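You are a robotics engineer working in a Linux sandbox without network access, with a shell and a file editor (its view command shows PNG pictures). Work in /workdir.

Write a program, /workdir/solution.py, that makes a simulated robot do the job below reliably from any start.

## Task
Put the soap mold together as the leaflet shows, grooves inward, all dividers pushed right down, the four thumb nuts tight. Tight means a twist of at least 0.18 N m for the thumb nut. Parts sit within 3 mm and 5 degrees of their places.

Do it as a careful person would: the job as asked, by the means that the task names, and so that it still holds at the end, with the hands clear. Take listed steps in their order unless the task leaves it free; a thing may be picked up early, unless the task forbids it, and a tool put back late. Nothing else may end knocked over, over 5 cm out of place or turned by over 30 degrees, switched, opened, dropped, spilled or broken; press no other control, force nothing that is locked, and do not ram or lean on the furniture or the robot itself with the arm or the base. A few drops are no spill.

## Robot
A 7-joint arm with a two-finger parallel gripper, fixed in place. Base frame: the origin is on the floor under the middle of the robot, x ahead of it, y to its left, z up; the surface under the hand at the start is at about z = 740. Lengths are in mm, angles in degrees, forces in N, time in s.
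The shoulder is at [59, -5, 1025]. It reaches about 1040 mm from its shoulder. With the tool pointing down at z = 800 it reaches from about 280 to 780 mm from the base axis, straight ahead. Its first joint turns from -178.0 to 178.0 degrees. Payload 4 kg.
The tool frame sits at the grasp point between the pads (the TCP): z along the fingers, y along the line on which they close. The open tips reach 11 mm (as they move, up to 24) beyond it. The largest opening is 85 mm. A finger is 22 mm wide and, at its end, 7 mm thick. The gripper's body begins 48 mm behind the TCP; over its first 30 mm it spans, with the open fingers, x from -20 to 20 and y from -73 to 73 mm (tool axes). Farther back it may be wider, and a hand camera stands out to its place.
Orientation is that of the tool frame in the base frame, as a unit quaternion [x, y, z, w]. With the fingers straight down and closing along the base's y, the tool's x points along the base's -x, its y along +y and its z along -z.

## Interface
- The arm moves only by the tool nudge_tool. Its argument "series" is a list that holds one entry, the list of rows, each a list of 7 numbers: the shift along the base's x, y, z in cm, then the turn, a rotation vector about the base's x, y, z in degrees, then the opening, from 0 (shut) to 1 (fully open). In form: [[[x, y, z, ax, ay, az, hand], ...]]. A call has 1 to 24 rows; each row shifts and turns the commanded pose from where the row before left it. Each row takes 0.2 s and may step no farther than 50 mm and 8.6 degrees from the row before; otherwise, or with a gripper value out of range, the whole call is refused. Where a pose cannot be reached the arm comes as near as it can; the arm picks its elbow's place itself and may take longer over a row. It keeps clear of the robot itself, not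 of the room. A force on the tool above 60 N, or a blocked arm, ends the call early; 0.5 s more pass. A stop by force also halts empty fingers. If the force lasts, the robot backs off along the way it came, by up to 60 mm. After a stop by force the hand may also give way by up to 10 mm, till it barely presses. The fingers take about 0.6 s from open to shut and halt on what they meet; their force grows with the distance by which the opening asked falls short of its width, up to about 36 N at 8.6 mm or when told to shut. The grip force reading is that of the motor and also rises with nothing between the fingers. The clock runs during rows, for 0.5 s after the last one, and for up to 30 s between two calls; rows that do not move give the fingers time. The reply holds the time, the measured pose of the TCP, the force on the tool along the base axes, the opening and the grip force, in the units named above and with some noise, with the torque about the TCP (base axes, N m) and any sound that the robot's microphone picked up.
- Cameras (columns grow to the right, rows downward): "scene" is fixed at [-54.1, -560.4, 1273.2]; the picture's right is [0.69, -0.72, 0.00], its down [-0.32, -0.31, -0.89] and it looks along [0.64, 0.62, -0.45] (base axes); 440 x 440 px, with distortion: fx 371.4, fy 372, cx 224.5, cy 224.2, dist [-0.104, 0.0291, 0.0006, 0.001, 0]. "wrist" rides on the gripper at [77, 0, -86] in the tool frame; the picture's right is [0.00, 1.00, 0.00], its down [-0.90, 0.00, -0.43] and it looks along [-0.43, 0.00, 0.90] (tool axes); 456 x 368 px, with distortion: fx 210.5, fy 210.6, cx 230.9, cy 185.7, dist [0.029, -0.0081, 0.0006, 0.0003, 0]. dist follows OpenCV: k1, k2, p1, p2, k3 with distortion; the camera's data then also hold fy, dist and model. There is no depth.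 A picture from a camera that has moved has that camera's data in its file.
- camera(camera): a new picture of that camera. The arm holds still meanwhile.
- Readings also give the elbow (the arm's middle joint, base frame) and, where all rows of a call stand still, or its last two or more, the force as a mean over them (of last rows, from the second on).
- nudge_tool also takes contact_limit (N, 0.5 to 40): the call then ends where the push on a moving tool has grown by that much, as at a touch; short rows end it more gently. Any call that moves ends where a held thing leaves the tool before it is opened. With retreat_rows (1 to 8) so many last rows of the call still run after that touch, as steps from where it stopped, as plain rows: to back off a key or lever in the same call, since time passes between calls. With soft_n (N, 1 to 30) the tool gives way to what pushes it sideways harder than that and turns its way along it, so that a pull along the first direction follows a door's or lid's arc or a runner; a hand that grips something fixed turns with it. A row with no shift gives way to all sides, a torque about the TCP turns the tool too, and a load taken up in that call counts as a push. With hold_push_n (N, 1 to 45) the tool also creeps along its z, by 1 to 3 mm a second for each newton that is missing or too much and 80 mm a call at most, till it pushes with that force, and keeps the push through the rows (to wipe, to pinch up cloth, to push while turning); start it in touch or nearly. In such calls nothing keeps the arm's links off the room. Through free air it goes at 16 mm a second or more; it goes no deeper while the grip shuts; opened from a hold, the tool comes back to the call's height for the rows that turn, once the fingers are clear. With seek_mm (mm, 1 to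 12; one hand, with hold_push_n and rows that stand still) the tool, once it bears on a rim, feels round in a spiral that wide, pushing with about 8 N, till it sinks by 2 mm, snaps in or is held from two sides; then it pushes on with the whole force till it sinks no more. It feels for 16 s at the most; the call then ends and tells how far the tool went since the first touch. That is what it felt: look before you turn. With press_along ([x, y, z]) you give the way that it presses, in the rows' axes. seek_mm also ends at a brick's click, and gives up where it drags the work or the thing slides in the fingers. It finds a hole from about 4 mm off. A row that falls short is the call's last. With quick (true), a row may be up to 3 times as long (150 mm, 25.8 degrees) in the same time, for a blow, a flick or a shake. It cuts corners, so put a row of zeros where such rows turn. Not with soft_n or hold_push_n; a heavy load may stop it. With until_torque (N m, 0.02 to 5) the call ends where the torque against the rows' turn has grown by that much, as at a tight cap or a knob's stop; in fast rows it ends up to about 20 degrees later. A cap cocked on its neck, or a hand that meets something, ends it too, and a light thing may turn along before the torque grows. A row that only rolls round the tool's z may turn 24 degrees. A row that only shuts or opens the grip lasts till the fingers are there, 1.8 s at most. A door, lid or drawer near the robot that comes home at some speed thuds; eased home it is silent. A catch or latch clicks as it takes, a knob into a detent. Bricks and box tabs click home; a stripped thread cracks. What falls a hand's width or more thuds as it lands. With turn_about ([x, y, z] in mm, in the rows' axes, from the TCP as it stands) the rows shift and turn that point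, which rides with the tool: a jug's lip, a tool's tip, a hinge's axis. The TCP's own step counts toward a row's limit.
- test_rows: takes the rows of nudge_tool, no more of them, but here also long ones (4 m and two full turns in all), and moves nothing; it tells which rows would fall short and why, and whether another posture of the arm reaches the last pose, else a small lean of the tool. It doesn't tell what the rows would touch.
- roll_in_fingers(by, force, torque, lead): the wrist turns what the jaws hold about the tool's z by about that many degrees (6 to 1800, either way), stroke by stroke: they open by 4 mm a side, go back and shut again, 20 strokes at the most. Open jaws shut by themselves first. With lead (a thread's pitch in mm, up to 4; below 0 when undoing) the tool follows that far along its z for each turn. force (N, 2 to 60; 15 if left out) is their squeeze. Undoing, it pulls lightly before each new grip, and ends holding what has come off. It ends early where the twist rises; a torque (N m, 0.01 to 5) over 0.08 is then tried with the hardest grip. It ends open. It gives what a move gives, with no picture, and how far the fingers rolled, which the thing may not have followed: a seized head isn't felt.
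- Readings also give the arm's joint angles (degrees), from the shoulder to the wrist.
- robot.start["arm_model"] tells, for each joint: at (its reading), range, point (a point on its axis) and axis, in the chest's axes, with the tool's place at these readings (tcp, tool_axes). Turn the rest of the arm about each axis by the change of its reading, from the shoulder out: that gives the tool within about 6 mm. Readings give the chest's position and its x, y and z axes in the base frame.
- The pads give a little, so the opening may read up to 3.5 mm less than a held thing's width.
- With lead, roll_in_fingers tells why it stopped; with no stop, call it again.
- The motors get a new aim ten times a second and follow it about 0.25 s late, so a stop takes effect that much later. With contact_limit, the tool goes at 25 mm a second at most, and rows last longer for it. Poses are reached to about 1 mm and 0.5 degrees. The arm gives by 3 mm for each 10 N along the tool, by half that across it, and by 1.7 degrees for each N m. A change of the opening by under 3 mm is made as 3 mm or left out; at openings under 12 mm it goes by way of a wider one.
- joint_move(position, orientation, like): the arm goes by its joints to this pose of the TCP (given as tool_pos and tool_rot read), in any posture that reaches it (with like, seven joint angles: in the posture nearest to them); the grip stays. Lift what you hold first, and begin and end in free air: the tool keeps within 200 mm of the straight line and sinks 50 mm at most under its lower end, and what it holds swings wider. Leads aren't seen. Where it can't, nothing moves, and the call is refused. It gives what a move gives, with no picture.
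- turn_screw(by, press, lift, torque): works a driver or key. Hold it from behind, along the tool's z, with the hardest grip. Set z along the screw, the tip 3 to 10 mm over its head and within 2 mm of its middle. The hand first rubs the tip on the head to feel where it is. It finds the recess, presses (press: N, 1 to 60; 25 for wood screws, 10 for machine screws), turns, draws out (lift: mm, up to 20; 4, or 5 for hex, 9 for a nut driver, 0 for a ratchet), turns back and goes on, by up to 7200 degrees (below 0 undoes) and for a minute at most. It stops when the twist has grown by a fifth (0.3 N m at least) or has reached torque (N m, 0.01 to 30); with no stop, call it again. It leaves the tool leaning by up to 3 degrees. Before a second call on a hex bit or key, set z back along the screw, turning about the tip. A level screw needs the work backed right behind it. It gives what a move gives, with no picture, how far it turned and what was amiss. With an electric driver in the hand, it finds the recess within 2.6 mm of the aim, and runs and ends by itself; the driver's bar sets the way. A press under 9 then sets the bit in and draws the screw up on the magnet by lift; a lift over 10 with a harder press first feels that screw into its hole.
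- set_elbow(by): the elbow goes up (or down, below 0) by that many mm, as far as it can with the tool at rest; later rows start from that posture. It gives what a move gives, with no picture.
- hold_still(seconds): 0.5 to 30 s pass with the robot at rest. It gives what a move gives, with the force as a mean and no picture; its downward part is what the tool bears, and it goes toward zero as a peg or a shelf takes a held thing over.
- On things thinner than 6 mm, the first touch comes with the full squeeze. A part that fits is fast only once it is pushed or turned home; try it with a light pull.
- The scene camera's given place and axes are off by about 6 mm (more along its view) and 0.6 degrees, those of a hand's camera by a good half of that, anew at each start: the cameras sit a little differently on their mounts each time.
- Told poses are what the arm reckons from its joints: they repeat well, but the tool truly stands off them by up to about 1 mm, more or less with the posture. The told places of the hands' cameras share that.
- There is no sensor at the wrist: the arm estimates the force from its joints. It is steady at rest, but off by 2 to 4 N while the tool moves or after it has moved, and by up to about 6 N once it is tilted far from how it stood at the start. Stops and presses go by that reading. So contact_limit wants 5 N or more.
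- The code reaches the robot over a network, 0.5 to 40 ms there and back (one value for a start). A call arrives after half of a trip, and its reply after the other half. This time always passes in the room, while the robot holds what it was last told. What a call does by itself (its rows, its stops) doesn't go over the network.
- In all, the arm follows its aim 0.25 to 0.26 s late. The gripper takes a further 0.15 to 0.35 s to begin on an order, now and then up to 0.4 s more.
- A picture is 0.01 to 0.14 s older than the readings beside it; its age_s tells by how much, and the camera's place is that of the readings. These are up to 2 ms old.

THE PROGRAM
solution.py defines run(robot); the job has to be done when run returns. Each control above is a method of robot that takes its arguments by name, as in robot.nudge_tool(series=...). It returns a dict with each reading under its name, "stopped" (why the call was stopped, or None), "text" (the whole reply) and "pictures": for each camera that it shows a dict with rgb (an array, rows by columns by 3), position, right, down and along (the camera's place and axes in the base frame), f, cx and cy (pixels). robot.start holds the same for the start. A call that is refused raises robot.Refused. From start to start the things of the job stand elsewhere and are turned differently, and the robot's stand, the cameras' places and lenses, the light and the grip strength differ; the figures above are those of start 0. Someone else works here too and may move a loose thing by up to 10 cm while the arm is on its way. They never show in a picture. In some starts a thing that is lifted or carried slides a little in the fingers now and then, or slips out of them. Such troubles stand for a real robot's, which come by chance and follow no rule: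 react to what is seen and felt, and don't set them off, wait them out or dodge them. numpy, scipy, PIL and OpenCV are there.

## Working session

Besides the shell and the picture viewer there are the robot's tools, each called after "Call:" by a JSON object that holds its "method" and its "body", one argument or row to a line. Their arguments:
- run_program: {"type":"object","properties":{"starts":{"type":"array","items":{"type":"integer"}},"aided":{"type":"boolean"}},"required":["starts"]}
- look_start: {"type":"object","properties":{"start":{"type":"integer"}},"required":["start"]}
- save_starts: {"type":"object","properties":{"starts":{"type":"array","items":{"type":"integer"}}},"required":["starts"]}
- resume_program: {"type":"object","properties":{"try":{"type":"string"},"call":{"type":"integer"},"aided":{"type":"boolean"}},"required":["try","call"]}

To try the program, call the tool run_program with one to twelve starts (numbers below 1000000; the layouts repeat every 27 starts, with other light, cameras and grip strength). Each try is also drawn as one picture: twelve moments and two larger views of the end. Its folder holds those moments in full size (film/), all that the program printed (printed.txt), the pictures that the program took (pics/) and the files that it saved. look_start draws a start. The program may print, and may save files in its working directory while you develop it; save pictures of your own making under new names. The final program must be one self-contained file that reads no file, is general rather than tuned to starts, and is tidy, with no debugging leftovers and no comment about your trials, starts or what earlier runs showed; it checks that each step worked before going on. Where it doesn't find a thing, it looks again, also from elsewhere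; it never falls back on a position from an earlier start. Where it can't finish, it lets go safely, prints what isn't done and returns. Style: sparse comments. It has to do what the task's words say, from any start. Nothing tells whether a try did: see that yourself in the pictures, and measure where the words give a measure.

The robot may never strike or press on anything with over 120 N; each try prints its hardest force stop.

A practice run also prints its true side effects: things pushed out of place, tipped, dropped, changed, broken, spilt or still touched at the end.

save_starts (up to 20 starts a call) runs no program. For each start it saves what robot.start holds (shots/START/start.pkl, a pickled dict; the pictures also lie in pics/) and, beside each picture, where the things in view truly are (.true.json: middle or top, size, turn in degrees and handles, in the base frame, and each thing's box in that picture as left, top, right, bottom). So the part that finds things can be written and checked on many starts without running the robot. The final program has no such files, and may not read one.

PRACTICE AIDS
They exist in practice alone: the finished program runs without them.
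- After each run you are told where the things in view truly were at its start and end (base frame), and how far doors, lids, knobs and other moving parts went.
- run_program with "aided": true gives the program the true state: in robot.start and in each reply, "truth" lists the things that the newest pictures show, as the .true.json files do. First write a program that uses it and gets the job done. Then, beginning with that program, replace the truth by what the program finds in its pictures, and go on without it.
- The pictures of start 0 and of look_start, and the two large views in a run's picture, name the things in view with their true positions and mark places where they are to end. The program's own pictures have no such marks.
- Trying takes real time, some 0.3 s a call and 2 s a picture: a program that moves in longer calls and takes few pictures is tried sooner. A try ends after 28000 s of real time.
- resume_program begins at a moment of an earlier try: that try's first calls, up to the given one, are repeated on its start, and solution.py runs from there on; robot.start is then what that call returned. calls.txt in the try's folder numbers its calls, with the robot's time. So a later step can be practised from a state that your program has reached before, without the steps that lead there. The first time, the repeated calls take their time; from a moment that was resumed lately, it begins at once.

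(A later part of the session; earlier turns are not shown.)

View /workdir/v/m0_scene.png

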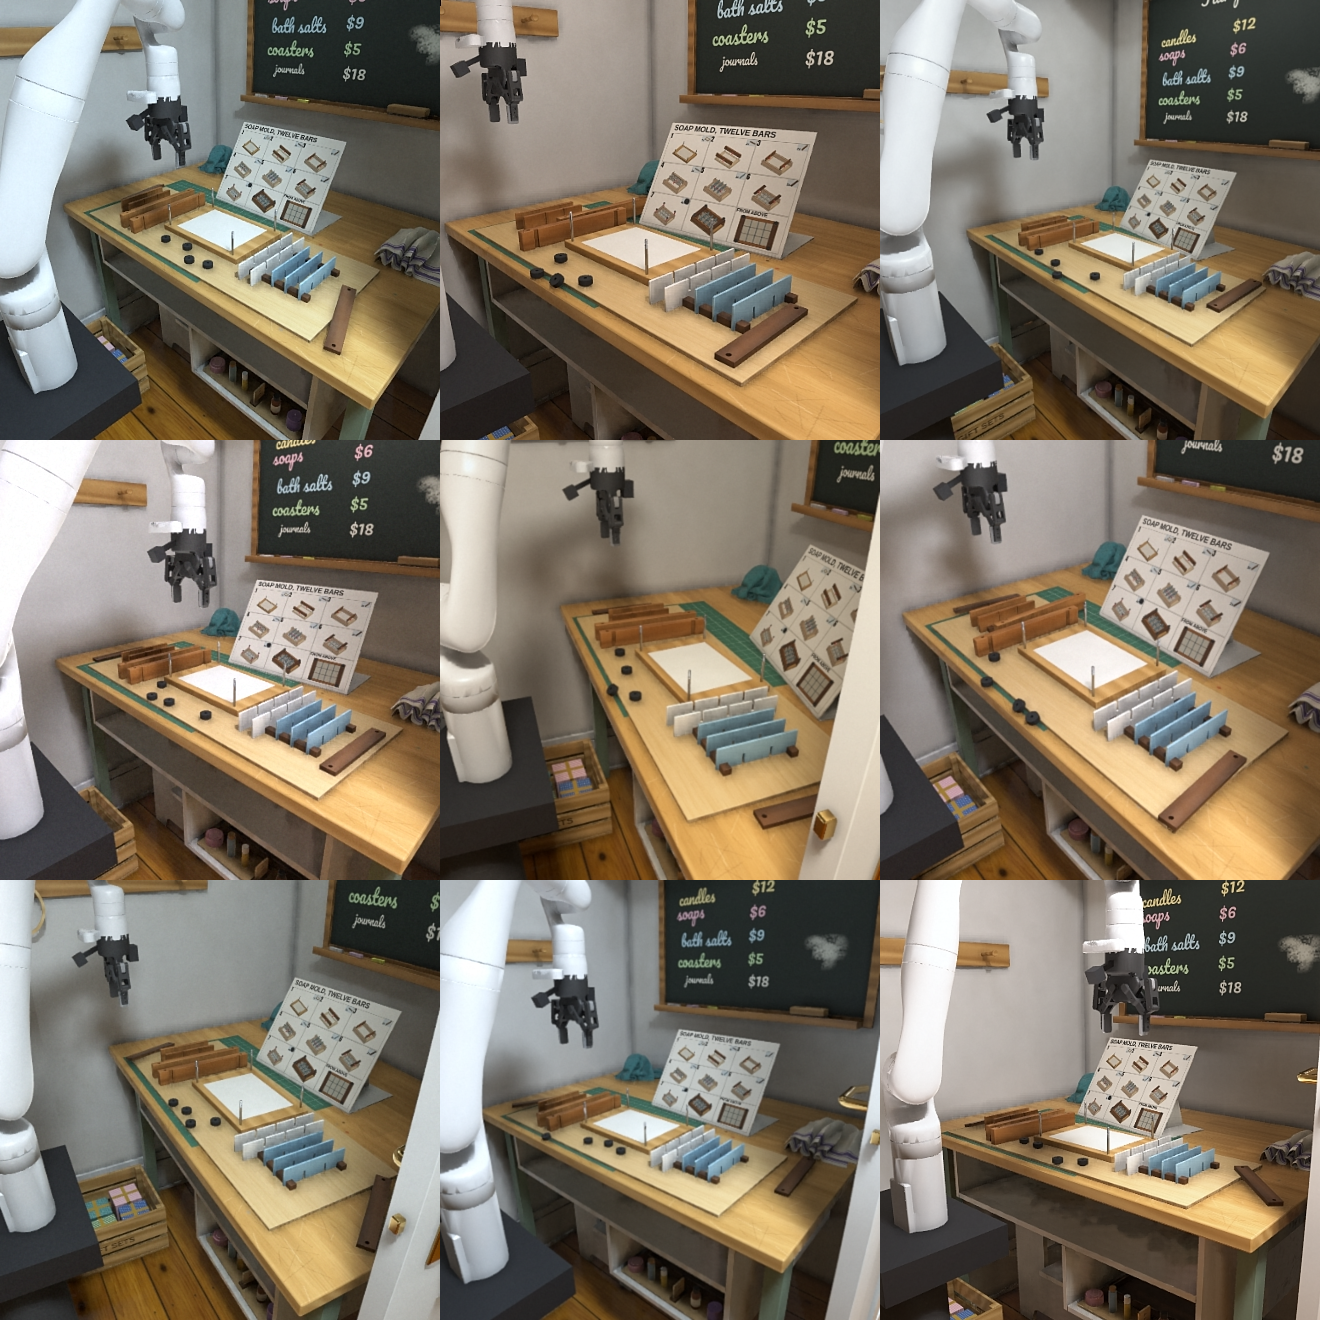

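View /workdir/v/m0_wrist.png

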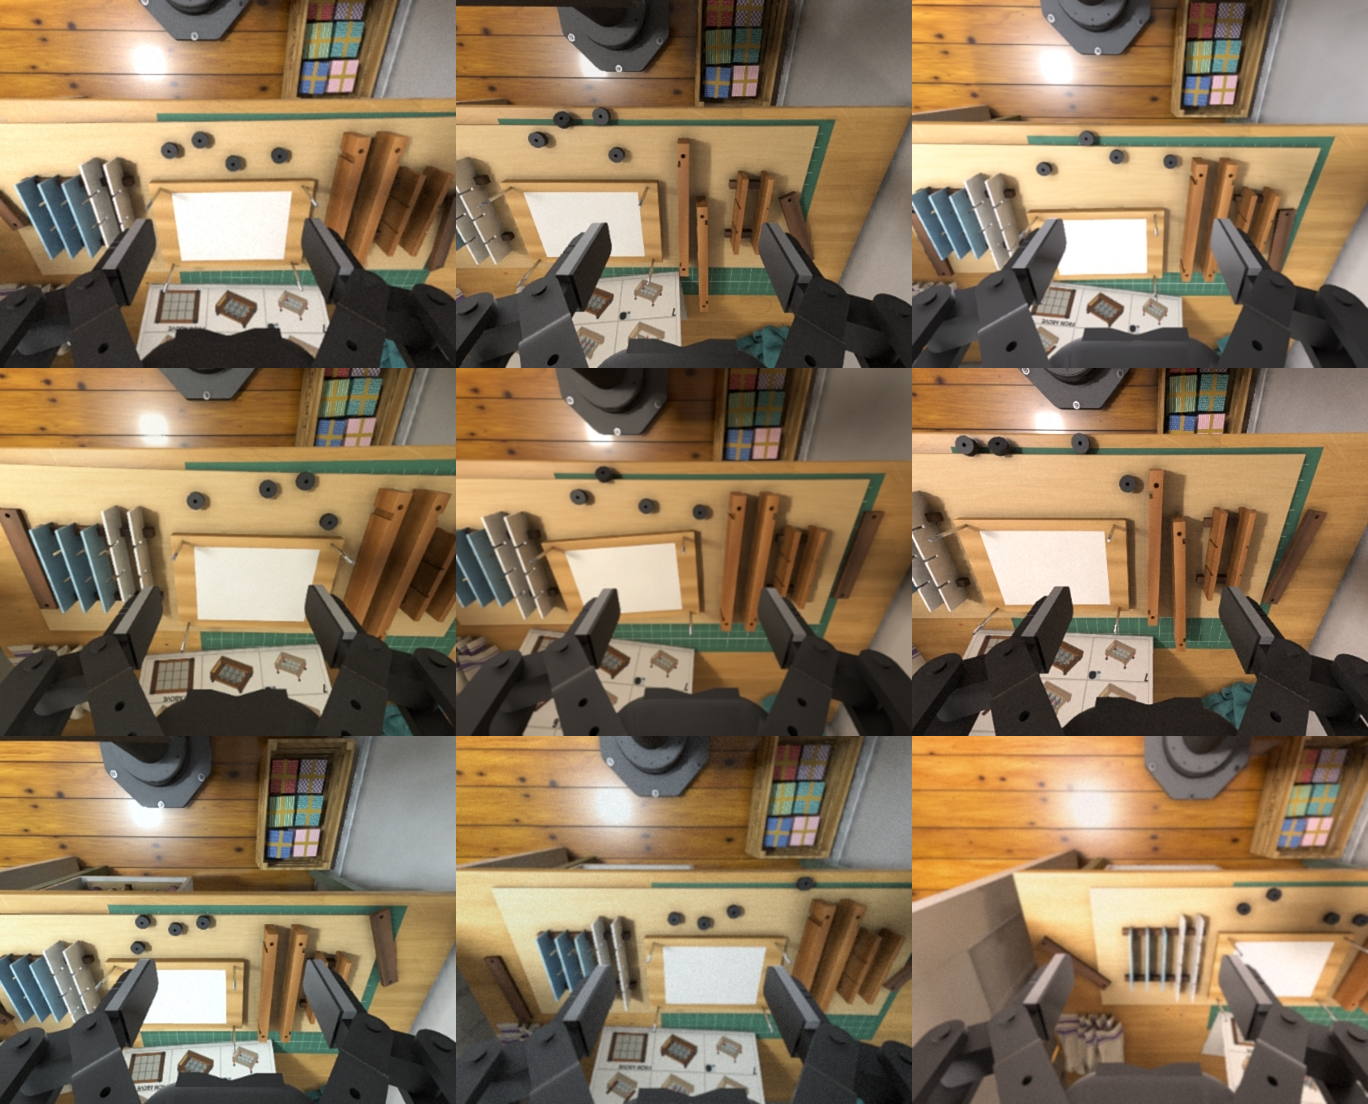

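```bash
cd /workdir; python3 -c "
import json,pickle
import numpy as np
for s in list(range(0,29))+[54]:
    T={}
    for c in ['scene','wrist']:
      d=json.load(open('shots/%d/pics/000_%s.true.json'%(s,c)))
      for t in d['things']: T[(t['name'],tuple(t['centre']))]=t
    T=list(T.values())
    def f(n): return ' '.join('(%d,%d,%d|%d|%d)'%(*t['centre'],t['yaw'],t['tilt']) if n in ('thumb nut','clamp batten') else '(%d,%d|%d%s)'%(*t['centre'][:2],t['yaw'],'' if t['tilt']==0 and t['centre'][2] in (771,793) else '|z%d t%d'%(t['centre'][2],t['tilt'])) for t in sorted(T,key=lambda t:t['centre'][1]) if t['name']==n)
    print(s,len(T),'B',f('mold base'),'S',f('grooved side'),'E',f('mold end'),'L',f('long divider'),'C',f('cross divider'))
    print('     Bt',f('clamp batten'),'N',' '.join('(%d,%d,%d|%d)'%(*t['centre'],t['tilt']) for t in T if t['name']=='thumb nut'), set(t['name'] for t in T)-{'mold base','grooved side','mold end','long divider','cross divider','clamp batten','thumb nut'} or '')
"
```

```text
0 16 B (652,142|-89) S (614,342|-179) (614,397|1) E (613,452|-179) (612,497|1) L (620,-96|1) (619,-58|1) C (621,-210|1) (621,-172|1) (620,-134|1)
     Bt (556,-312,752|110|8) (678,588,753|-77|12) N (503,223,756|0) (517,144,756|0) (475,88,756|0) (493,35,756|0) 
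1 16 B (550,96|-90) S (515,296|-180) (635,338|3) E (515,406|-180) (515,451|0) L (515,-142|0) (515,-104|0) C (515,-256|0) (515,-218|0) (515,-180|0)
     Bt (462,-298,754|-88|0) (570,547,753|-64|7) N (395,173,756|0) (328,154,747|0) (336,88,751|39) (368,39,756|0) 
2 16 B (696,92|91) S (624,299|180) (624,354|0) E (625,409|180) (625,454|0) L (621,-139|0) (621,-101|0) C (620,-253|0) (621,-215|0) (621,-177|0)
     Bt (689,-306,754|-93|0) (695,522,754|-84|0) N (481,246,756|0) (471,140,756|0) (437,84,747|0) (497,-5,756|0) 
3 16 B (655,132|-92) S (626,333|178) (628,388|-2) E (629,443|178) (631,488|-2) L (613,-105|-2) (614,-67|-2) C (609,-219|-2) (610,-181|-2) (611,-143|-2)
     Bt (607,-279,754|-92|0) (611,621,745|-90|0) N (528,254,756|0) (463,205,756|0) (474,147,756|0) (492,32,756|0) 
4 16 B (551,180|95) S (515,396|-180) (515,451|0) E (515,506|-180) (515,551|0) L (515,-42|0) (515,-4|0) C (515,-156|0) (515,-118|0) (515,-80|0)
     Bt (549,-284,745|87|0) (505,666,745|89|0) N (401,331,756|0) (390,231,756|0) (338,161,752|44) (374,111,756|0) 
5 16 B (600,96|-90) S (565,296|180) (642,348|5) E (565,406|180) (565,451|0) L (565,-142|0) (565,-104|0) C (565,-256|0) (565,-218|0) (565,-180|0)
     Bt (496,-333,754|-84|0) (587,569,750|80|8) N (438,250,756|0) (379,178,747|0) (386,52,752|44) (385,1,750|18) 
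6 16 B (659,193|-90) S (623,393|-180) (623,448|0) E (623,503|-180) (623,548|0) L (624,-45|0) (624,-7|0) C (624,-159|0) (624,-121|0) (624,-83|0)
     Bt (664,-306,750|127|4) (534,643,753|115|8) N (466,259,756|0) (481,202,756|0) (465,139,756|0) (525,118,756|0) 
7 16 B (650,196|-90) S (615,396|180) (615,451|0) E (615,506|180) (615,551|0) L (615,-42|0) (615,-4|0) C (615,-156|0) (615,-118|0) (615,-80|0)
     Bt (710,-300,745|-86|0) (602,668,751|60|5) N (435,363,750|17) (490,231,756|0) (516,172,756|0) (506,111,756|0) 
8 16 B (650,96|-90) S (602,300|-4) (615,351|0) E (615,406|180) (615,451|0) L (615,-142|0) (615,-104|0) C (615,-256|0) (615,-218|0) (615,-180|0)
     Bt (644,-398,751|139|4) (615,546,752|101|11) N (517,249,756|0) (513,186,756|0) (458,47,756|0) (490,-9,756|0) 
9 16 B (550,96|-90) S (515,296|180) (515,351|0) E (515,406|180) (515,451|0) L (515,-142|0) (515,-104|0) C (515,-256|0) (515,-218|0) (515,-180|0)
     Bt (517,-390,750|-124|4) (566,513,754|77|0) N (347,203,756|0) (335,110,750|17) (333,55,750|23) (407,9,756|0) 
10 16 B (704,110|-92) S (675,311|178) (677,366|-2) E (679,421|178) (680,466|-2) L (662,-127|-2) (663,-89|-2) C (659,-241|-2) (660,-203|-2) (661,-165|-2)
     Bt (666,-379,751|-135|4) (677,572,752|-51|5) N (487,224,753|90) (530,136,756|0) (518,61,756|0) (541,10,756|0) 
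11 16 B (711,102|-89) S (672,302|-179) (671,357|1) E (671,412|-179) (670,457|1) L (680,-136|1) (679,-98|1) C (682,-250|1) (681,-212|1) (680,-174|1)
     Bt (654,-394,751|-27|3) (633,517,754|-91|0) N (518,197,756|0) (550,135,756|0) (482,97,747|0) (537,52,756|0) 
12 16 B (558,189|-90) S (522,389|-180) (522,444|0) E (522,499|-180) (522,544|0) L (523,-49|0) (523,-11|0) C (524,-163|0) (524,-125|0) (524,-87|0)
     Bt (579,-233,754|89|0) (437,640,751|-93|16) N (365,265,756|0) (331,208,747|0) (386,143,756|0) (332,136,747|0) 
13 16 B (622,56|90) S (565,246|180) (565,301|0) E (565,356|180) (565,401|0) L (565,-192|0) (565,-154|0) C (565,-306|0) (565,-268|0) (565,-230|0)
     Bt (480,-402,753|54|6) (565,458,754|-90|0) N (388,176,752|46) (396,88,756|0) (473,1,756|0) (385,-36,749|18) 
14 16 B (600,46|-90) S (565,301|0) (537,512|3|z762 t0) E (565,356|180) (565,401|0) L (565,-192|0) (565,-154|0) C (565,-306|0) (565,-268|0) (565,-230|0)
     Bt (628,-446,745|-101|0) (565,458,754|-90|0) N (462,248,756|0) (380,116,753|90) (412,35,756|0) (421,-49,756|0) 
15 16 B (658,50|-90) S (590,252|7) (624,305|0) E (625,360|180) (625,405|0) L (621,-188|0) (621,-150|0) C (620,-302|0) (621,-264|0) (621,-226|0)
     Bt (526,-358,754|99|0) (592,523,750|72|7) N (431,135,747|0) (475,80,756|0) (523,21,756|0) (487,-41,756|0) 
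16 16 B (700,96|-90) S (665,296|-180) (665,351|0) E (665,406|-180) (665,451|0) L (665,-142|0) (665,-104|0) C (665,-256|0) (665,-218|0) (665,-180|0)
     Bt (721,-381,752|-14|4) N (570,250,756|0) (567,167,756|0) (553,49,756|0) (485,-24,750|18) {'stock room door lever'}
17 16 B (600,146|-90) S (565,346|180) (565,401|0) E (565,456|180) (565,501|0) L (565,-92|0) (565,-54|0) C (565,-206|0) (565,-168|0) (565,-130|0)
     Bt (593,-329,752|147|4) (498,622,745|-98|0) N (418,290,756|0) (385,184,750|19) (414,117,756|0) (458,47,756|0) 
18 16 B (618,122|89) S (565,346|180) (565,401|0) E (565,456|180) (565,501|0) L (565,-92|0) (565,-54|0) C (565,-206|0) (565,-168|0) (565,-130|0)
     Bt (568,-327,751|-53|5) N (385,203,750|18) (409,154,756|0) (424,87,756|0) (432,30,756|0) {'mold board'}
19 16 B (600,96|-90) S (565,296|180) (565,351|0) E (565,406|180) (565,451|0) L (565,-142|0) (565,-104|0) C (565,-256|0) (565,-218|0) (565,-180|0)
     Bt (555,-402,750|131|4) (592,530,754|-87|0) N (385,277,749|18) (386,126,752|40) (466,109,756|0) (419,-18,756|0) 
20 16 B (700,146|-90) S (665,346|180) (665,401|0) E (665,456|180) (665,501|0) L (665,-92|0) (665,-54|0) C (665,-206|0) (665,-168|0) (665,-130|0)
     Bt (608,-322,752|148|4) (724,619,752|147|4) N (540,251,756|0) (524,207,756|0) (483,152,749|17) (498,76,756|0) 
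21 16 B (644,93|-90) S (566,299|6) (610,348|0) E (610,403|180) (610,448|0) L (608,-145|0) (608,-107|0) C (607,-259|0) (608,-221|0) (608,-183|0)
     Bt (524,-324,754|-108|0) (651,508,754|-78|0) N (457,219,756|0) (485,169,756|0) (445,81,756|0) (504,58,756|0) 
22 16 B (600,96|-90) S (565,296|180) (565,351|0) E (565,406|180) (565,451|0) L (565,-142|0) (565,-104|0) C (565,-256|0) (565,-218|0) (565,-180|0)
     Bt (543,-402,745|102|0) (624,573,750|73|6) N (379,213,753|90) (405,107,756|0) (462,70,756|0) (440,12,756|0) 
23 16 B (600,146|-90) S (565,346|-180) (565,401|0) E (565,456|180) (565,501|0) L (565,-92|0) (565,-54|0) C (565,-206|0) (565,-168|0) (565,-130|0)
     Bt (552,-292,754|110|0) (596,554,754|-93|0) N (385,183,750|18) (463,163,756|0) (440,111,756|0) (427,59,756|0) 
24 16 B (713,68|-90) S (678,268|-180) (642,338|-4) E (678,378|-180) (678,423|0) L (678,-170|0) (678,-132|0) C (678,-284|0) (678,-246|0) (678,-208|0)
     Bt (675,-396,752|51|5) (757,558,745|-87|0) N (480,185,747|0) (565,111,756|0) (544,8,756|0) (484,-23,747|0) 
25 16 B (604,119|-90) S (568,319|-180) (567,374|0) E (567,429|-180) (567,474|0) L (570,-119|0) (570,-81|0) C (571,-233|0) (571,-195|0) (570,-157|0)
     Bt (503,-386,745|105|0) (630,534,754|-87|0) N (389,191,750|18) (444,153,756|0) (429,109,756|0) (391,52,752|50) 
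26 16 B (661,111|-91) S (628,311|179) (628,366|-1) E (629,421|179) (629,466|-1) L (624,-127|-1) (624,-89|-1) C (623,-241|-1) (623,-203|-1) (623,-165|-1)
     Bt (566,-363,745|-81|0) (627,573,750|79|9) N (506,239,756|0) (507,116,756|0) (441,77,747|0) (483,-7,756|0) 
27 16 B (652,142|-89) S (614,342|-179) (614,397|1) E (613,452|-179) (612,497|1) L (620,-96|1) (619,-58|1) C (621,-210|1) (621,-172|1) (620,-134|1)
     Bt (556,-312,752|110|8) (678,588,753|-77|12) N (503,223,756|0) (517,144,756|0) (475,88,756|0) (493,35,756|0) 
28 16 B (550,96|-90) S (515,296|180) (635,338|3) E (515,406|180) (515,451|0) L (515,-142|0) (515,-104|0) C (515,-256|0) (515,-218|0) (515,-180|0)
     Bt (462,-298,754|-88|0) (570,547,753|-64|7) N (395,173,756|0) (328,154,747|0) (336,88,751|39) (368,39,756|0) 
54 16 B (652,142|-89) S (614,342|-179) (614,397|1) E (613,452|-179) (612,497|1) L (620,-96|1) (619,-58|1) C (621,-210|1) (621,-172|1) (620,-134|1)
     Bt (556,-312,752|110|8) (678,588,753|-77|12) N (503,223,756|0) (517,144,756|0) (475,88,756|0) (493,35,756|0) 
```

View /workdir/v/m1_wrist.png

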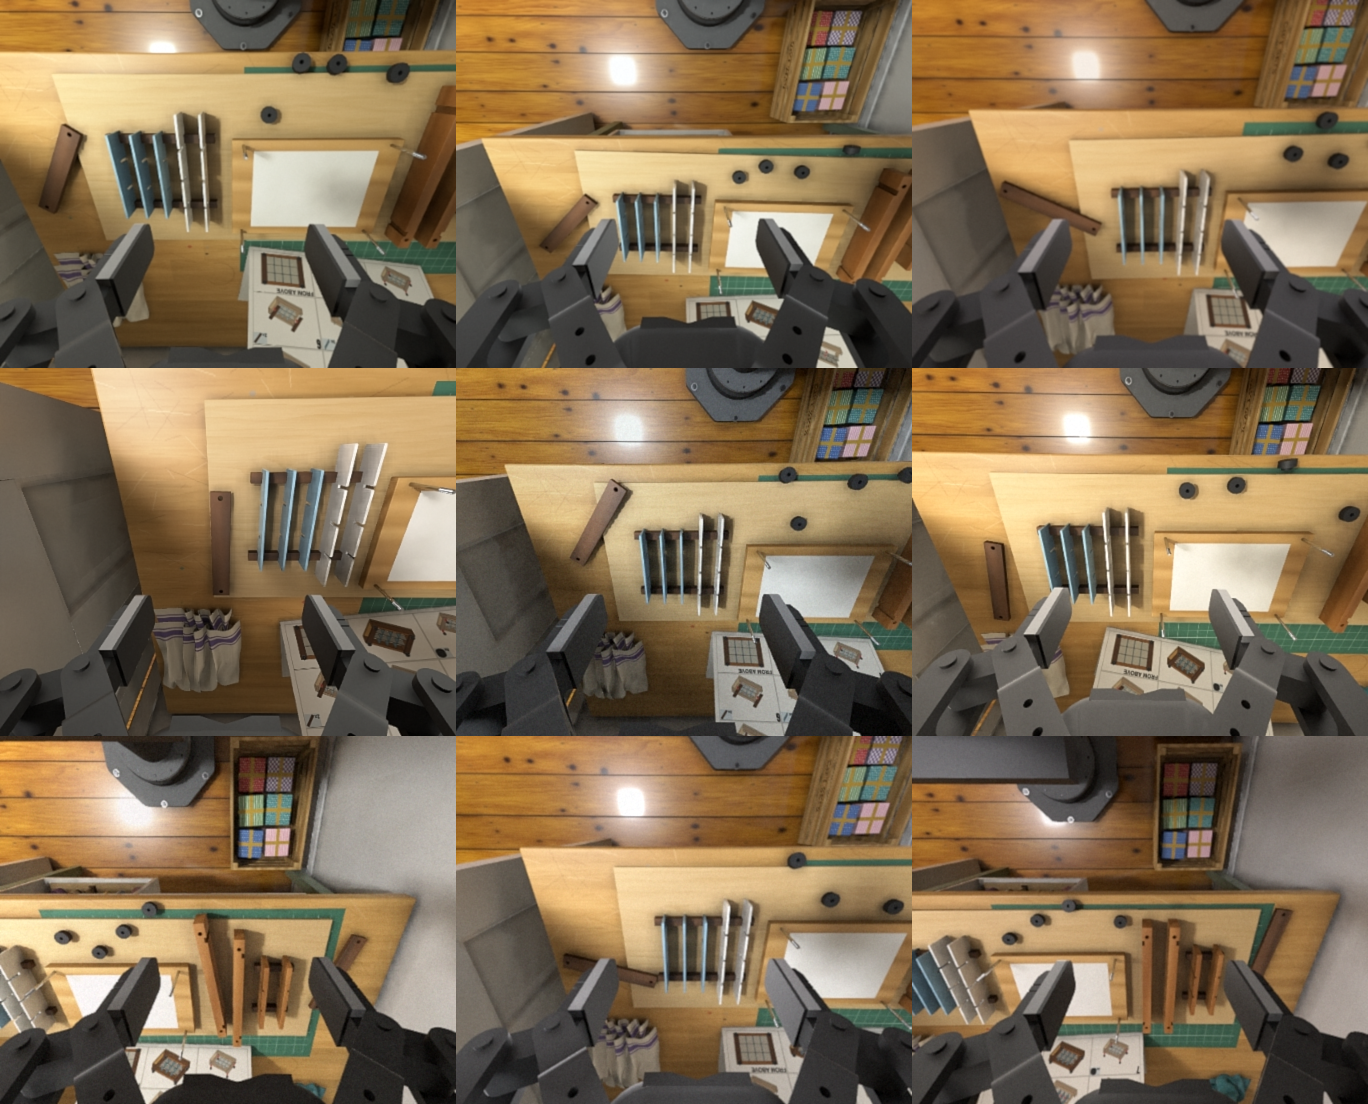

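```bash
cd /workdir; mkdir -p dev; cat > dev/lib0.py <<'EOF'
import numpy as np, pickle, time
from scipy.spatial.transform import Rotation as Rot
def Rz(a): return Rot.from_euler('z',a,degrees=True).as_matrix()
def Ry(a): return Rot.from_euler('y',a,degrees=True).as_matrix()
def Rx(a): return Rot.from_euler('x',a,degrees=True).as_matrix()
DOWN=np.diag([-1.,1,-1])
class Arm:
    def __init__(s,robot):
        s.r=robot; s.last=robot.start; s.hand=1.0; s.n=0
        s.p=np.array(s.last['tool_pos'],float); s.R=Rot.from_quat(s.last['tool_rot']).as_matrix()
    def meas(s): return np.array(s.last['tool_pos'],float), Rot.from_quat(s.last['tool_rot']).as_matrix()
    def rows(s,p,R,step=40,astep=8,hand=None):
        d=np.array(p,float)-s.p; rv=Rot.from_matrix(R@s.R.T).as_rotvec(degrees=True)
        n=max(1,int(np.ceil(max(np.linalg.norm(d)/step,np.linalg.norm(rv)/astep))))
        return [[*(d/n/10),*(rv/n),s.hand if hand is None else hand]]*n
    def go(s,p,R=None,step=40,hand=None,**kw):
        if R is None: R=s.R
        if hand is not None: s.hand=hand
        rows=s.rows(p,R,step)
        for i in range(0,len(rows),24):
            s.last=s.r.nudge_tool(series=[[[float(x) for x in r] for r in rows[i:i+24]]],**kw)
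            if s.last['stopped']: print('STOP',s.last['stopped']); break
        s.p=np.array(p,float); s.R=R
        mp,mR=s.meas()
        e=np.linalg.norm(mp-s.p)
        print('go',np.round(p,1),'err',np.round(mp-s.p,1),np.round(Rot.from_matrix(mR@R.T).as_rotvec(degrees=True),1),'F',s.last['contact_force'],'q',s.last['joint angles'])
        if e>3 or s.last['stopped']: s.p,s.R=mp,mR
        return s.last
    def pic(s,name,cam='wrist'):
        r=s.r.camera(camera=cam)
        pickle.dump(r,open('p_%s.pkl'%name,'wb'))
        return r
EOF
cat > dev/e1.py <<'EOF'
def run(robot):
    a=Arm(robot)
    r=a.go([500,142,1050],DOWN); print(r['text']); print(r.keys(), r['pictures'].keys())
    for i,(p,t) in enumerate([([740,142,1000],-50),([780,60,980],-60),([780,220,980],-60),([790,60,910],-70),([790,220,910],-70)]):
        a.go(p,Ry(t)@DOWN); r=a.pic('leaf%d'%i)
    print(r['text']); print(r.get('truth'))
    a.go([600,142,1000],DOWN)
    for i,(p,yaw) in enumerate([([650,142,900],0),([650,-130,880],0),([620,-200,870],90),([640,370,880],0),([600,470,880],0),([620,330,880],90),([520,140,850],0)]):
        a.go(p,Rz(yaw)@DOWN); a.pic('v%d'%i)
    a.go([500,142,1000],DOWN)
    for p in [[770,0,800],[790,0,800],[800,100,830],[620,450,800],[680,590,760]]:
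        d=(np.array(p)-a.p)/10
        print(p,robot.test_rows(series=[[[*map(float,d),0,0,0,1]]])['text'])
EOF
cat dev/lib0.py dev/e1.py > solution.py
```

```text
(no output)
```

Call:
{"method": "run_program", "body": {
  "starts": [0],
  "aided": true
}}

```text
start 0: the program ran to its end; ended at 30 s after 32 calls; force stops 0; side effects: none; picture: runs/004_start0/film.png
truly, at the start (base frame, mm): mold base middle [652.0, 142.0, 793.0], turned -89.0 degrees; grooved side middle [614.0, 342.0, 771.0], turned -179.0 degrees; mold end middle [613.0, 452.0, 771.0], turned -179.0 degrees; long divider middle [619.0, -58.0, 771.0], turned 1.0 degrees; clamp batten middle [678.0, 588.0, 753.0], turned -77.0 degrees; grooved side middle [614.0, 397.0, 771.0], turned 1.0 degrees; mold end middle [612.0, 497.0, 771.0], turned 1.0 degrees; long divider middle [620.0, -96.0, 771.0], turned 1.0 degrees; clamp batten middle [556.0, -312.0, 752.0], turned 110.0 degrees; cross divider middle [620.0, -134.0, 771.0], turned 1.0 degrees; cross divider middle [621.0, -172.0, 771.0], turned 1.0 degrees; cross divider middle [621.0, -210.0, 771.0], turned 1.0 degrees; thumb nut middle [503.0, 223.0, 756.0], turned -165.0 degrees; thumb nut middle [517.0, 144.0, 756.0], turned -14.0 degrees; thumb nut middle [475.0, 88.0, 756.0], turned 73.0 degrees; thumb nut middle [493.0, 35.0, 756.0], turned -89.0 degrees
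truly, at the end (base frame, mm): mold base middle [652.0, 142.0, 793.0], turned -89.0 degrees; grooved side middle [614.0, 342.0, 771.0], turned -179.0 degrees; mold end middle [613.0, 452.0, 771.0], turned -179.0 degrees; long divider middle [619.0, -58.0, 771.0], turned 1.0 degrees; clamp batten middle [678.0, 588.0, 753.0], turned -77.0 degrees; grooved side middle [614.0, 397.0, 771.0], turned 1.0 degrees; mold end middle [612.0, 497.0, 771.0], turned 1.0 degrees; long divider middle [620.0, -96.0, 771.0], turned 1.0 degrees; clamp batten middle [556.0, -312.0, 752.0], turned 110.0 degrees; cross divider middle [620.0, -134.0, 771.0], turned 1.0 degrees; cross divider middle [621.0, -172.0, 771.0], turned 1.0 degrees; cross divider middle [621.0, -210.0, 771.0], turned 1.0 degrees; thumb nut middle [503.0, 223.0, 756.0], turned -165.0 degrees; thumb nut middle [517.0, 144.0, 756.0], turned -14.0 degrees; thumb nut middle [475.0, 88.0, 756.0], turned 73.0 degrees; thumb nut middle [493.0, 35.0, 756.0], turned -89.0 degrees
{'name': 'cross divider', 'centre': [621.0, -172.0, 771.0], 'size': [162.0, 4.0, 45.0], 'yaw': 1.0, 'tilt': 0, 'foot_top_z': [749.0, 794.0]}, {'name': 'cross divider', 'centre': [621.0, -210.0, 771.0], 'size': [162.0, 4.0, 45.0], 'yaw': 1.0, 'tilt': 0, 'foot_top_z': [749.0, 794.0]}, {'name': 'thumb nut', 'centre': [503.0, 223.0, 756.0], 'size': [28.0, 28.0, 15.0], 'yaw': -165.0, 'tilt': 0, 'foot_top_z': [749.0, 764.0]}, {'name': 'thumb nut', 'centre': [517.0, 144.0, 756.0], 'size': [28.0, 28.0, 15.0], 'yaw': -14.0, 'tilt': 0, 'foot_top_z': [749.0, 764.0]}, {'name': 'thumb nut', 'centre': [475.0, 88.0, 756.0], 'size': [28.0, 28.0, 15.0], 'yaw': 73.0, 'tilt': 0, 'foot_top_z': [749.0, 764.0]}, {'name': 'thumb nut', 'centre': [493.0, 35.0, 756.0], 'size':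 [28.0, 28.0, 15.0], 'yaw': -89.0, 'tilt': 0, 'foot_top_z': [749.0, 764.0]}]
go [ 600  142 1000] err [-0.3  0.2  1.3] [ 0.1 -0.3  0.3] F [-0.6, 0.4, -0.1] q [-11.2, 48.8, -63.2, 62.6, 42.3, 89.8, 139.2]
go [650 142 900] err [-0.1 -0.2 -0.3] [-0.1  0.2  0. ] F [-1.2, 1.1, 1.0] q [-8.6, 59.4, -59.3, 59.8, 48.2, 83.0, 140.0]
go [ 650 -130  880] err [-0.6 -0.9 -1. ] [0.1 0.  0. ] F [-1.2, -2.3, 0.9] q [-35.6, 60.7, -59.8, 62.5, 49.7, 80.5, 164.6]
go [ 620 -200  870] err [23.1 52.8  7.5] [  0.3   0.2 -69.9] F [-1.1, -0.5, 0.7] q [-39.3, 82.5, -106.0, 63.3, 90.1, 107.5, 175.2]
go [640 370 880] err [ 1.2 -0.6  0.4] [-0.1  0.2  0.3] F [-2.4, -0.5, -0.9] q [20.6, 77.3, -90.0, 29.1, 83.7, 101.3, 130.1]
go [600 470 880] err [ 0.  -1.1 -0.5] [-0.2  0.2  0.3] F [0.4, 0.0, -0.1] q [41.3, 78.0, -84.2, 1.1, 84.0, 102.1, 138.0]
go [620 330 880] err [-7.6 57.6  0.9] [ -0.3  -0.5 -36.8] F [0.2, -0.2, -0.4] q [20.6, 80.1, -101.6, 37.1, 93.8, 105.1, 175.1]
go [520 140 850] err [-0.2 -0.4 -0.2] [ 0.1 -0.2  0.2] F [-0.3, 0.4, 0.3] q [-21.8, 75.6, -94.4, 94.5, 75.4, 93.0, 106.5]
go [ 500  142 1000] err [-0.4 -0.1 -1.4] [ 0.  -0.1  0.3] F [-0.2, 0.0, -0.6] q [-21.9, 59.2, -99.1, 84.7, 59.8, 100.4, 112.1]
[770, 0, 800] every row is in reach
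[790, 0, 800] every row is in reach
[800, 100, 830] would fall short: row 1 (row 1: joint 4 at its end (1 is at the shoulder); short by 25.0 mm and 0.0 degrees; no clear posture reaches the last pose from here; it does with the tool turned by [0.0, -15.0, 0.0] degrees about the base axes)
[620, 450, 800] every row is in reach
[680, 590, 760] would fall short: row 1 (row 1: joint 4 at its end (1 is at the shoulder); short by 159.0 mm and 0.0 degrees; no clear posture reaches the last pose from here)
```

```bash
cd /workdir; ls runs/004_start0 runs/004_start0/*/; cut -c1-260 runs/004_start0/printed.txt | head -40; cat runs/004_start0/calls.txt | head -8 | cut -c1-250
cat > dev/mont.py <<'EOF'
import sys,glob
from PIL import Image
def mont(files,out,cols=3,scale=1.0,rot=False):
    ims=[Image.open(f).convert('RGB') for f in files]
    if rot: ims=[im.rotate(180) for im in ims]
    ims=[im.resize((int(im.width*scale),int(im.height*scale)),Image.LANCZOS) for im in ims]
    w=max(i.width for i in ims);h=max(i.height for i in ims)
    W=Image.new('RGB',(w*min(cols,len(ims)),h*((len(ims)+cols-1)//cols)))
    for i,im in enumerate(ims): W.paste(im,((i%cols)*w,(i//cols)*h))
    W.save(out)
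if __name__=='__main__':
    mont(sys.argv[5:],sys.argv[1],int(sys.argv[2]),float(sys.argv[3]),sys.argv[4]=='1')
EOF
```

```text
runs/004_start0:
calls.txt
film
film.png
p_leaf0.pkl
p_leaf1.pkl
p_leaf2.pkl
p_leaf3.pkl
p_leaf4.pkl
p_v0.pkl
p_v1.pkl
p_v2.pkl
p_v3.pkl
p_v4.pkl
p_v5.pkl
p_v6.pkl
pics
printed.txt
solution.py

runs/004_start0/film/:
00_0s.png
01_0s.png
02_5s.png
03_5s.png
04_12s.png
05_12s.png
06_21s.png
07_21s.png
08_28s.png
09_28s.png
10_30s.png
11_30s.png

runs/004_start0/pics/:
000_scene.json
000_scene.png
000_wrist.json
000_wrist.png
003_wrist.json
003_wrist.png
006_wrist.json
006_wrist.png
008_wrist.json
008_wrist.png
010_wrist.json
010_wrist.png
012_wrist.json
012_wrist.png
016_wrist.json
016_wrist.png
018_wrist.json
018_wrist.png
020_wrist.json
020_wrist.png
023_wrist.json
023_wrist.png
025_wrist.json
025_wrist.png
027_wrist.json
027_wrist.png
030_wrist.json
030_wrist.png
go [ 500  142 1050] err [-0.2 -0.3 -0.2] [0.  0.1 0. ] F [-0.9, -0.9, 0.3] q [-12.3, 29.0, -50.0, 77.9, 21.9, 83.1, 143.3]
time_s: 0.9
tool_pos: [499.8, 141.7, 1049.8]
tool_rot: [0.0, 1.0, 0.0, -0.001]
contact_force: [-0.9, -0.9, 0.3]
ft_torque: [0.11, -0.21, -0.08]
grip_width: 85.1
gripper_force: 0.0
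joint angles: [-12.3, 29.0, -50.0, 77.9, 21.9, 83.1, 143.3]
elbow: [253.9, -49.7, 1395.0]
joints allow a turn about the tool's z of: [350.0, -60.0]
chest position: [0.0, -0.2, 1024.6]
chest axes: [[1.0, 0.0, 0.0], [0.0, 1.0, 0.0], [0.0, 0.0, 1.0]]
dict_keys(['stopped', 'text', 'time_s', 'tool_pos', 'tool_rot', 'contact_force', 'ft_torque', 'grip_width', 'gripper_force', 'joint angles', 'elbow', "joints allow a turn about the tool's z of", 'chest position', 'chest axes', 'truth', 'pictures']) dict_keys([
go [ 740  142 1000] err [-0.3 -0.1  0.4] [ 0.2  0.2 -0.1] F [-1.2, 0.3, -0.9] q [13.5, 30.7, -6.1, 95.9, 74.6, 16.9, 96.0]
go [780  60 980] err [0.2 0.9 1.2] [0.1 0.1 0.1] F [-0.8, 0.5, 0.2] q [-10.0, 38.7, -26.7, 101.3, 136.8, 26.2, 49.1]
go [780 220 980] err [ 0.1 -0.9 -0.1] [-0.1  0.2 -0.2] F [0.1, -0.8, 0.9] q [13.1, 42.2, -20.9, 91.6, 112.2, 34.9, 61.6]
go [790  60 910] err [-0.4  0.3  0.4] [ 0.1  0.1 -0.1] F [0.6, 1.1, 0.3] q [-12.2, 53.7, -30.5, 106.6, 161.8, 51.6, 32.4]
go [790 220 910] err [-0.1  0.   0. ] [-0.   0.1 -0.2] F [0.0, -0.2, -1.3] q [8.1, 56.7, -30.5, 96.5, 141.4, 56.8, 41.5]
taken
[{'name': 'mold base', 'centre': [652.0, 142.0, 793.0], 'size': [300.0, 204.0, 88.0], 'yaw': -89.0, 'tilt': 0, 'foot_top_z': [749.0, 837.0]}, {'name': 'grooved side', 'centre': [614.0, 342.0, 771.0], 'size': [300.0, 20.0, 45.0], 'yaw': -179.0, 'tilt': 0, 'foot
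go [ 600  142 1000] err [-0.3  0.2  1.3] [ 0.1 -0.3  0.3] F [-0.6, 0.4, -0.1] q [-11.2, 48.8, -63.2, 62.6, 42.3, 89.8, 139.2]
go [650 142 900] err [-0.1 -0.2 -0.3] [-0.1  0.2  0. ] F [-1.2, 1.1, 1.0] q [-8.6, 59.4, -59.3, 59.8, 48.2, 83.0, 140.0]
go [ 650 -130  880] err [-0.6 -0.9 -1. ] [0.1 0.  0. ] F [-1.2, -2.3, 0.9] q [-35.6, 60.7, -59.8, 62.5, 49.7, 80.5, 164.6]
go [ 620 -200  870] err [23.1 52.8  7.5] [  0.3   0.2 -69.9] F [-1.1, -0.5, 0.7] q [-39.3, 82.5, -106.0, 63.3, 90.1, 107.5, 175.2]
go [640 370 880] err [ 1.2 -0.6  0.4] [-0.1  0.2  0.3] F [-2.4, -0.5, -0.9] q [20.6, 77.3, -90.0, 29.1, 83.7, 101.3, 130.1]
go [600 470 880] err [ 0.  -1.1 -0.5] [-0.2  0.2  0.3] F [0.4, 0.0, -0.1] q [41.3, 78.0, -84.2, 1.1, 84.0, 102.1, 138.0]
go [620 330 880] err [-7.6 57.6  0.9] [ -0.3  -0.5 -36.8] F [0.2, -0.2, -0.4] q [20.6, 80.1, -101.6, 37.1, 93.8, 105.1, 175.1]
go [520 140 850] err [-0.2 -0.4 -0.2] [ 0.1 -0.2  0.2] F [-0.3, 0.4, 0.3] q [-21.8, 75.6, -94.4, 94.5, 75.4, 93.0, 106.5]
go [ 500  142 1000] err [-0.4 -0.1 -1.4] [ 0.  -0.1  0.3] F [-0.2, 0.0, -0.6] q [-21.9, 59.2, -99.1, 84.7, 59.8, 100.4, 112.1]
[770, 0, 800] every row is in reach
[790, 0, 800] every row is in reach
[800, 100, 830] would fall short: row 1 (row 1: joint 4 at its end (1 is at the shoulder); short by 25.0 mm and 0.0 degrees; no clear posture reaches the last pose from here; it does with the tool turned by [0.0, -15.0, 0.0] degrees about the base axes)
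[620, 450, 800] every row is in reach
[680, 590, 760] would fall short: row 1 (row 1: joint 4 at its end (1 is at the shoulder); short by 159.0 mm and 0.0 degrees; no clear posture reaches the last pose from here)
1 0.9 s nudge_tool
2 3.1 s nudge_tool
3 3.2 s camera
4 5.1 s nudge_tool
5 5.1 s camera
6 6.5 s nudge_tool
7 6.5 s camera
8 8.2 s nudge_tool
```

```bash
cd /workdir; P=runs/004_start0/pics; python3 dev/mont.py v/a.png 2 1.6 1 $P/006_wrist.png $P/008_wrist.png $P/010_wrist.png $P/012_wrist.png;  python3 dev/mont.py v/b.png 2 1.6 0 $P/016_wrist.png $P/018_wrist.png $P/023_wrist.png $P/025_wrist.png $P/027_wrist.png $P/030_wrist.png
```

```text
(no output)
```

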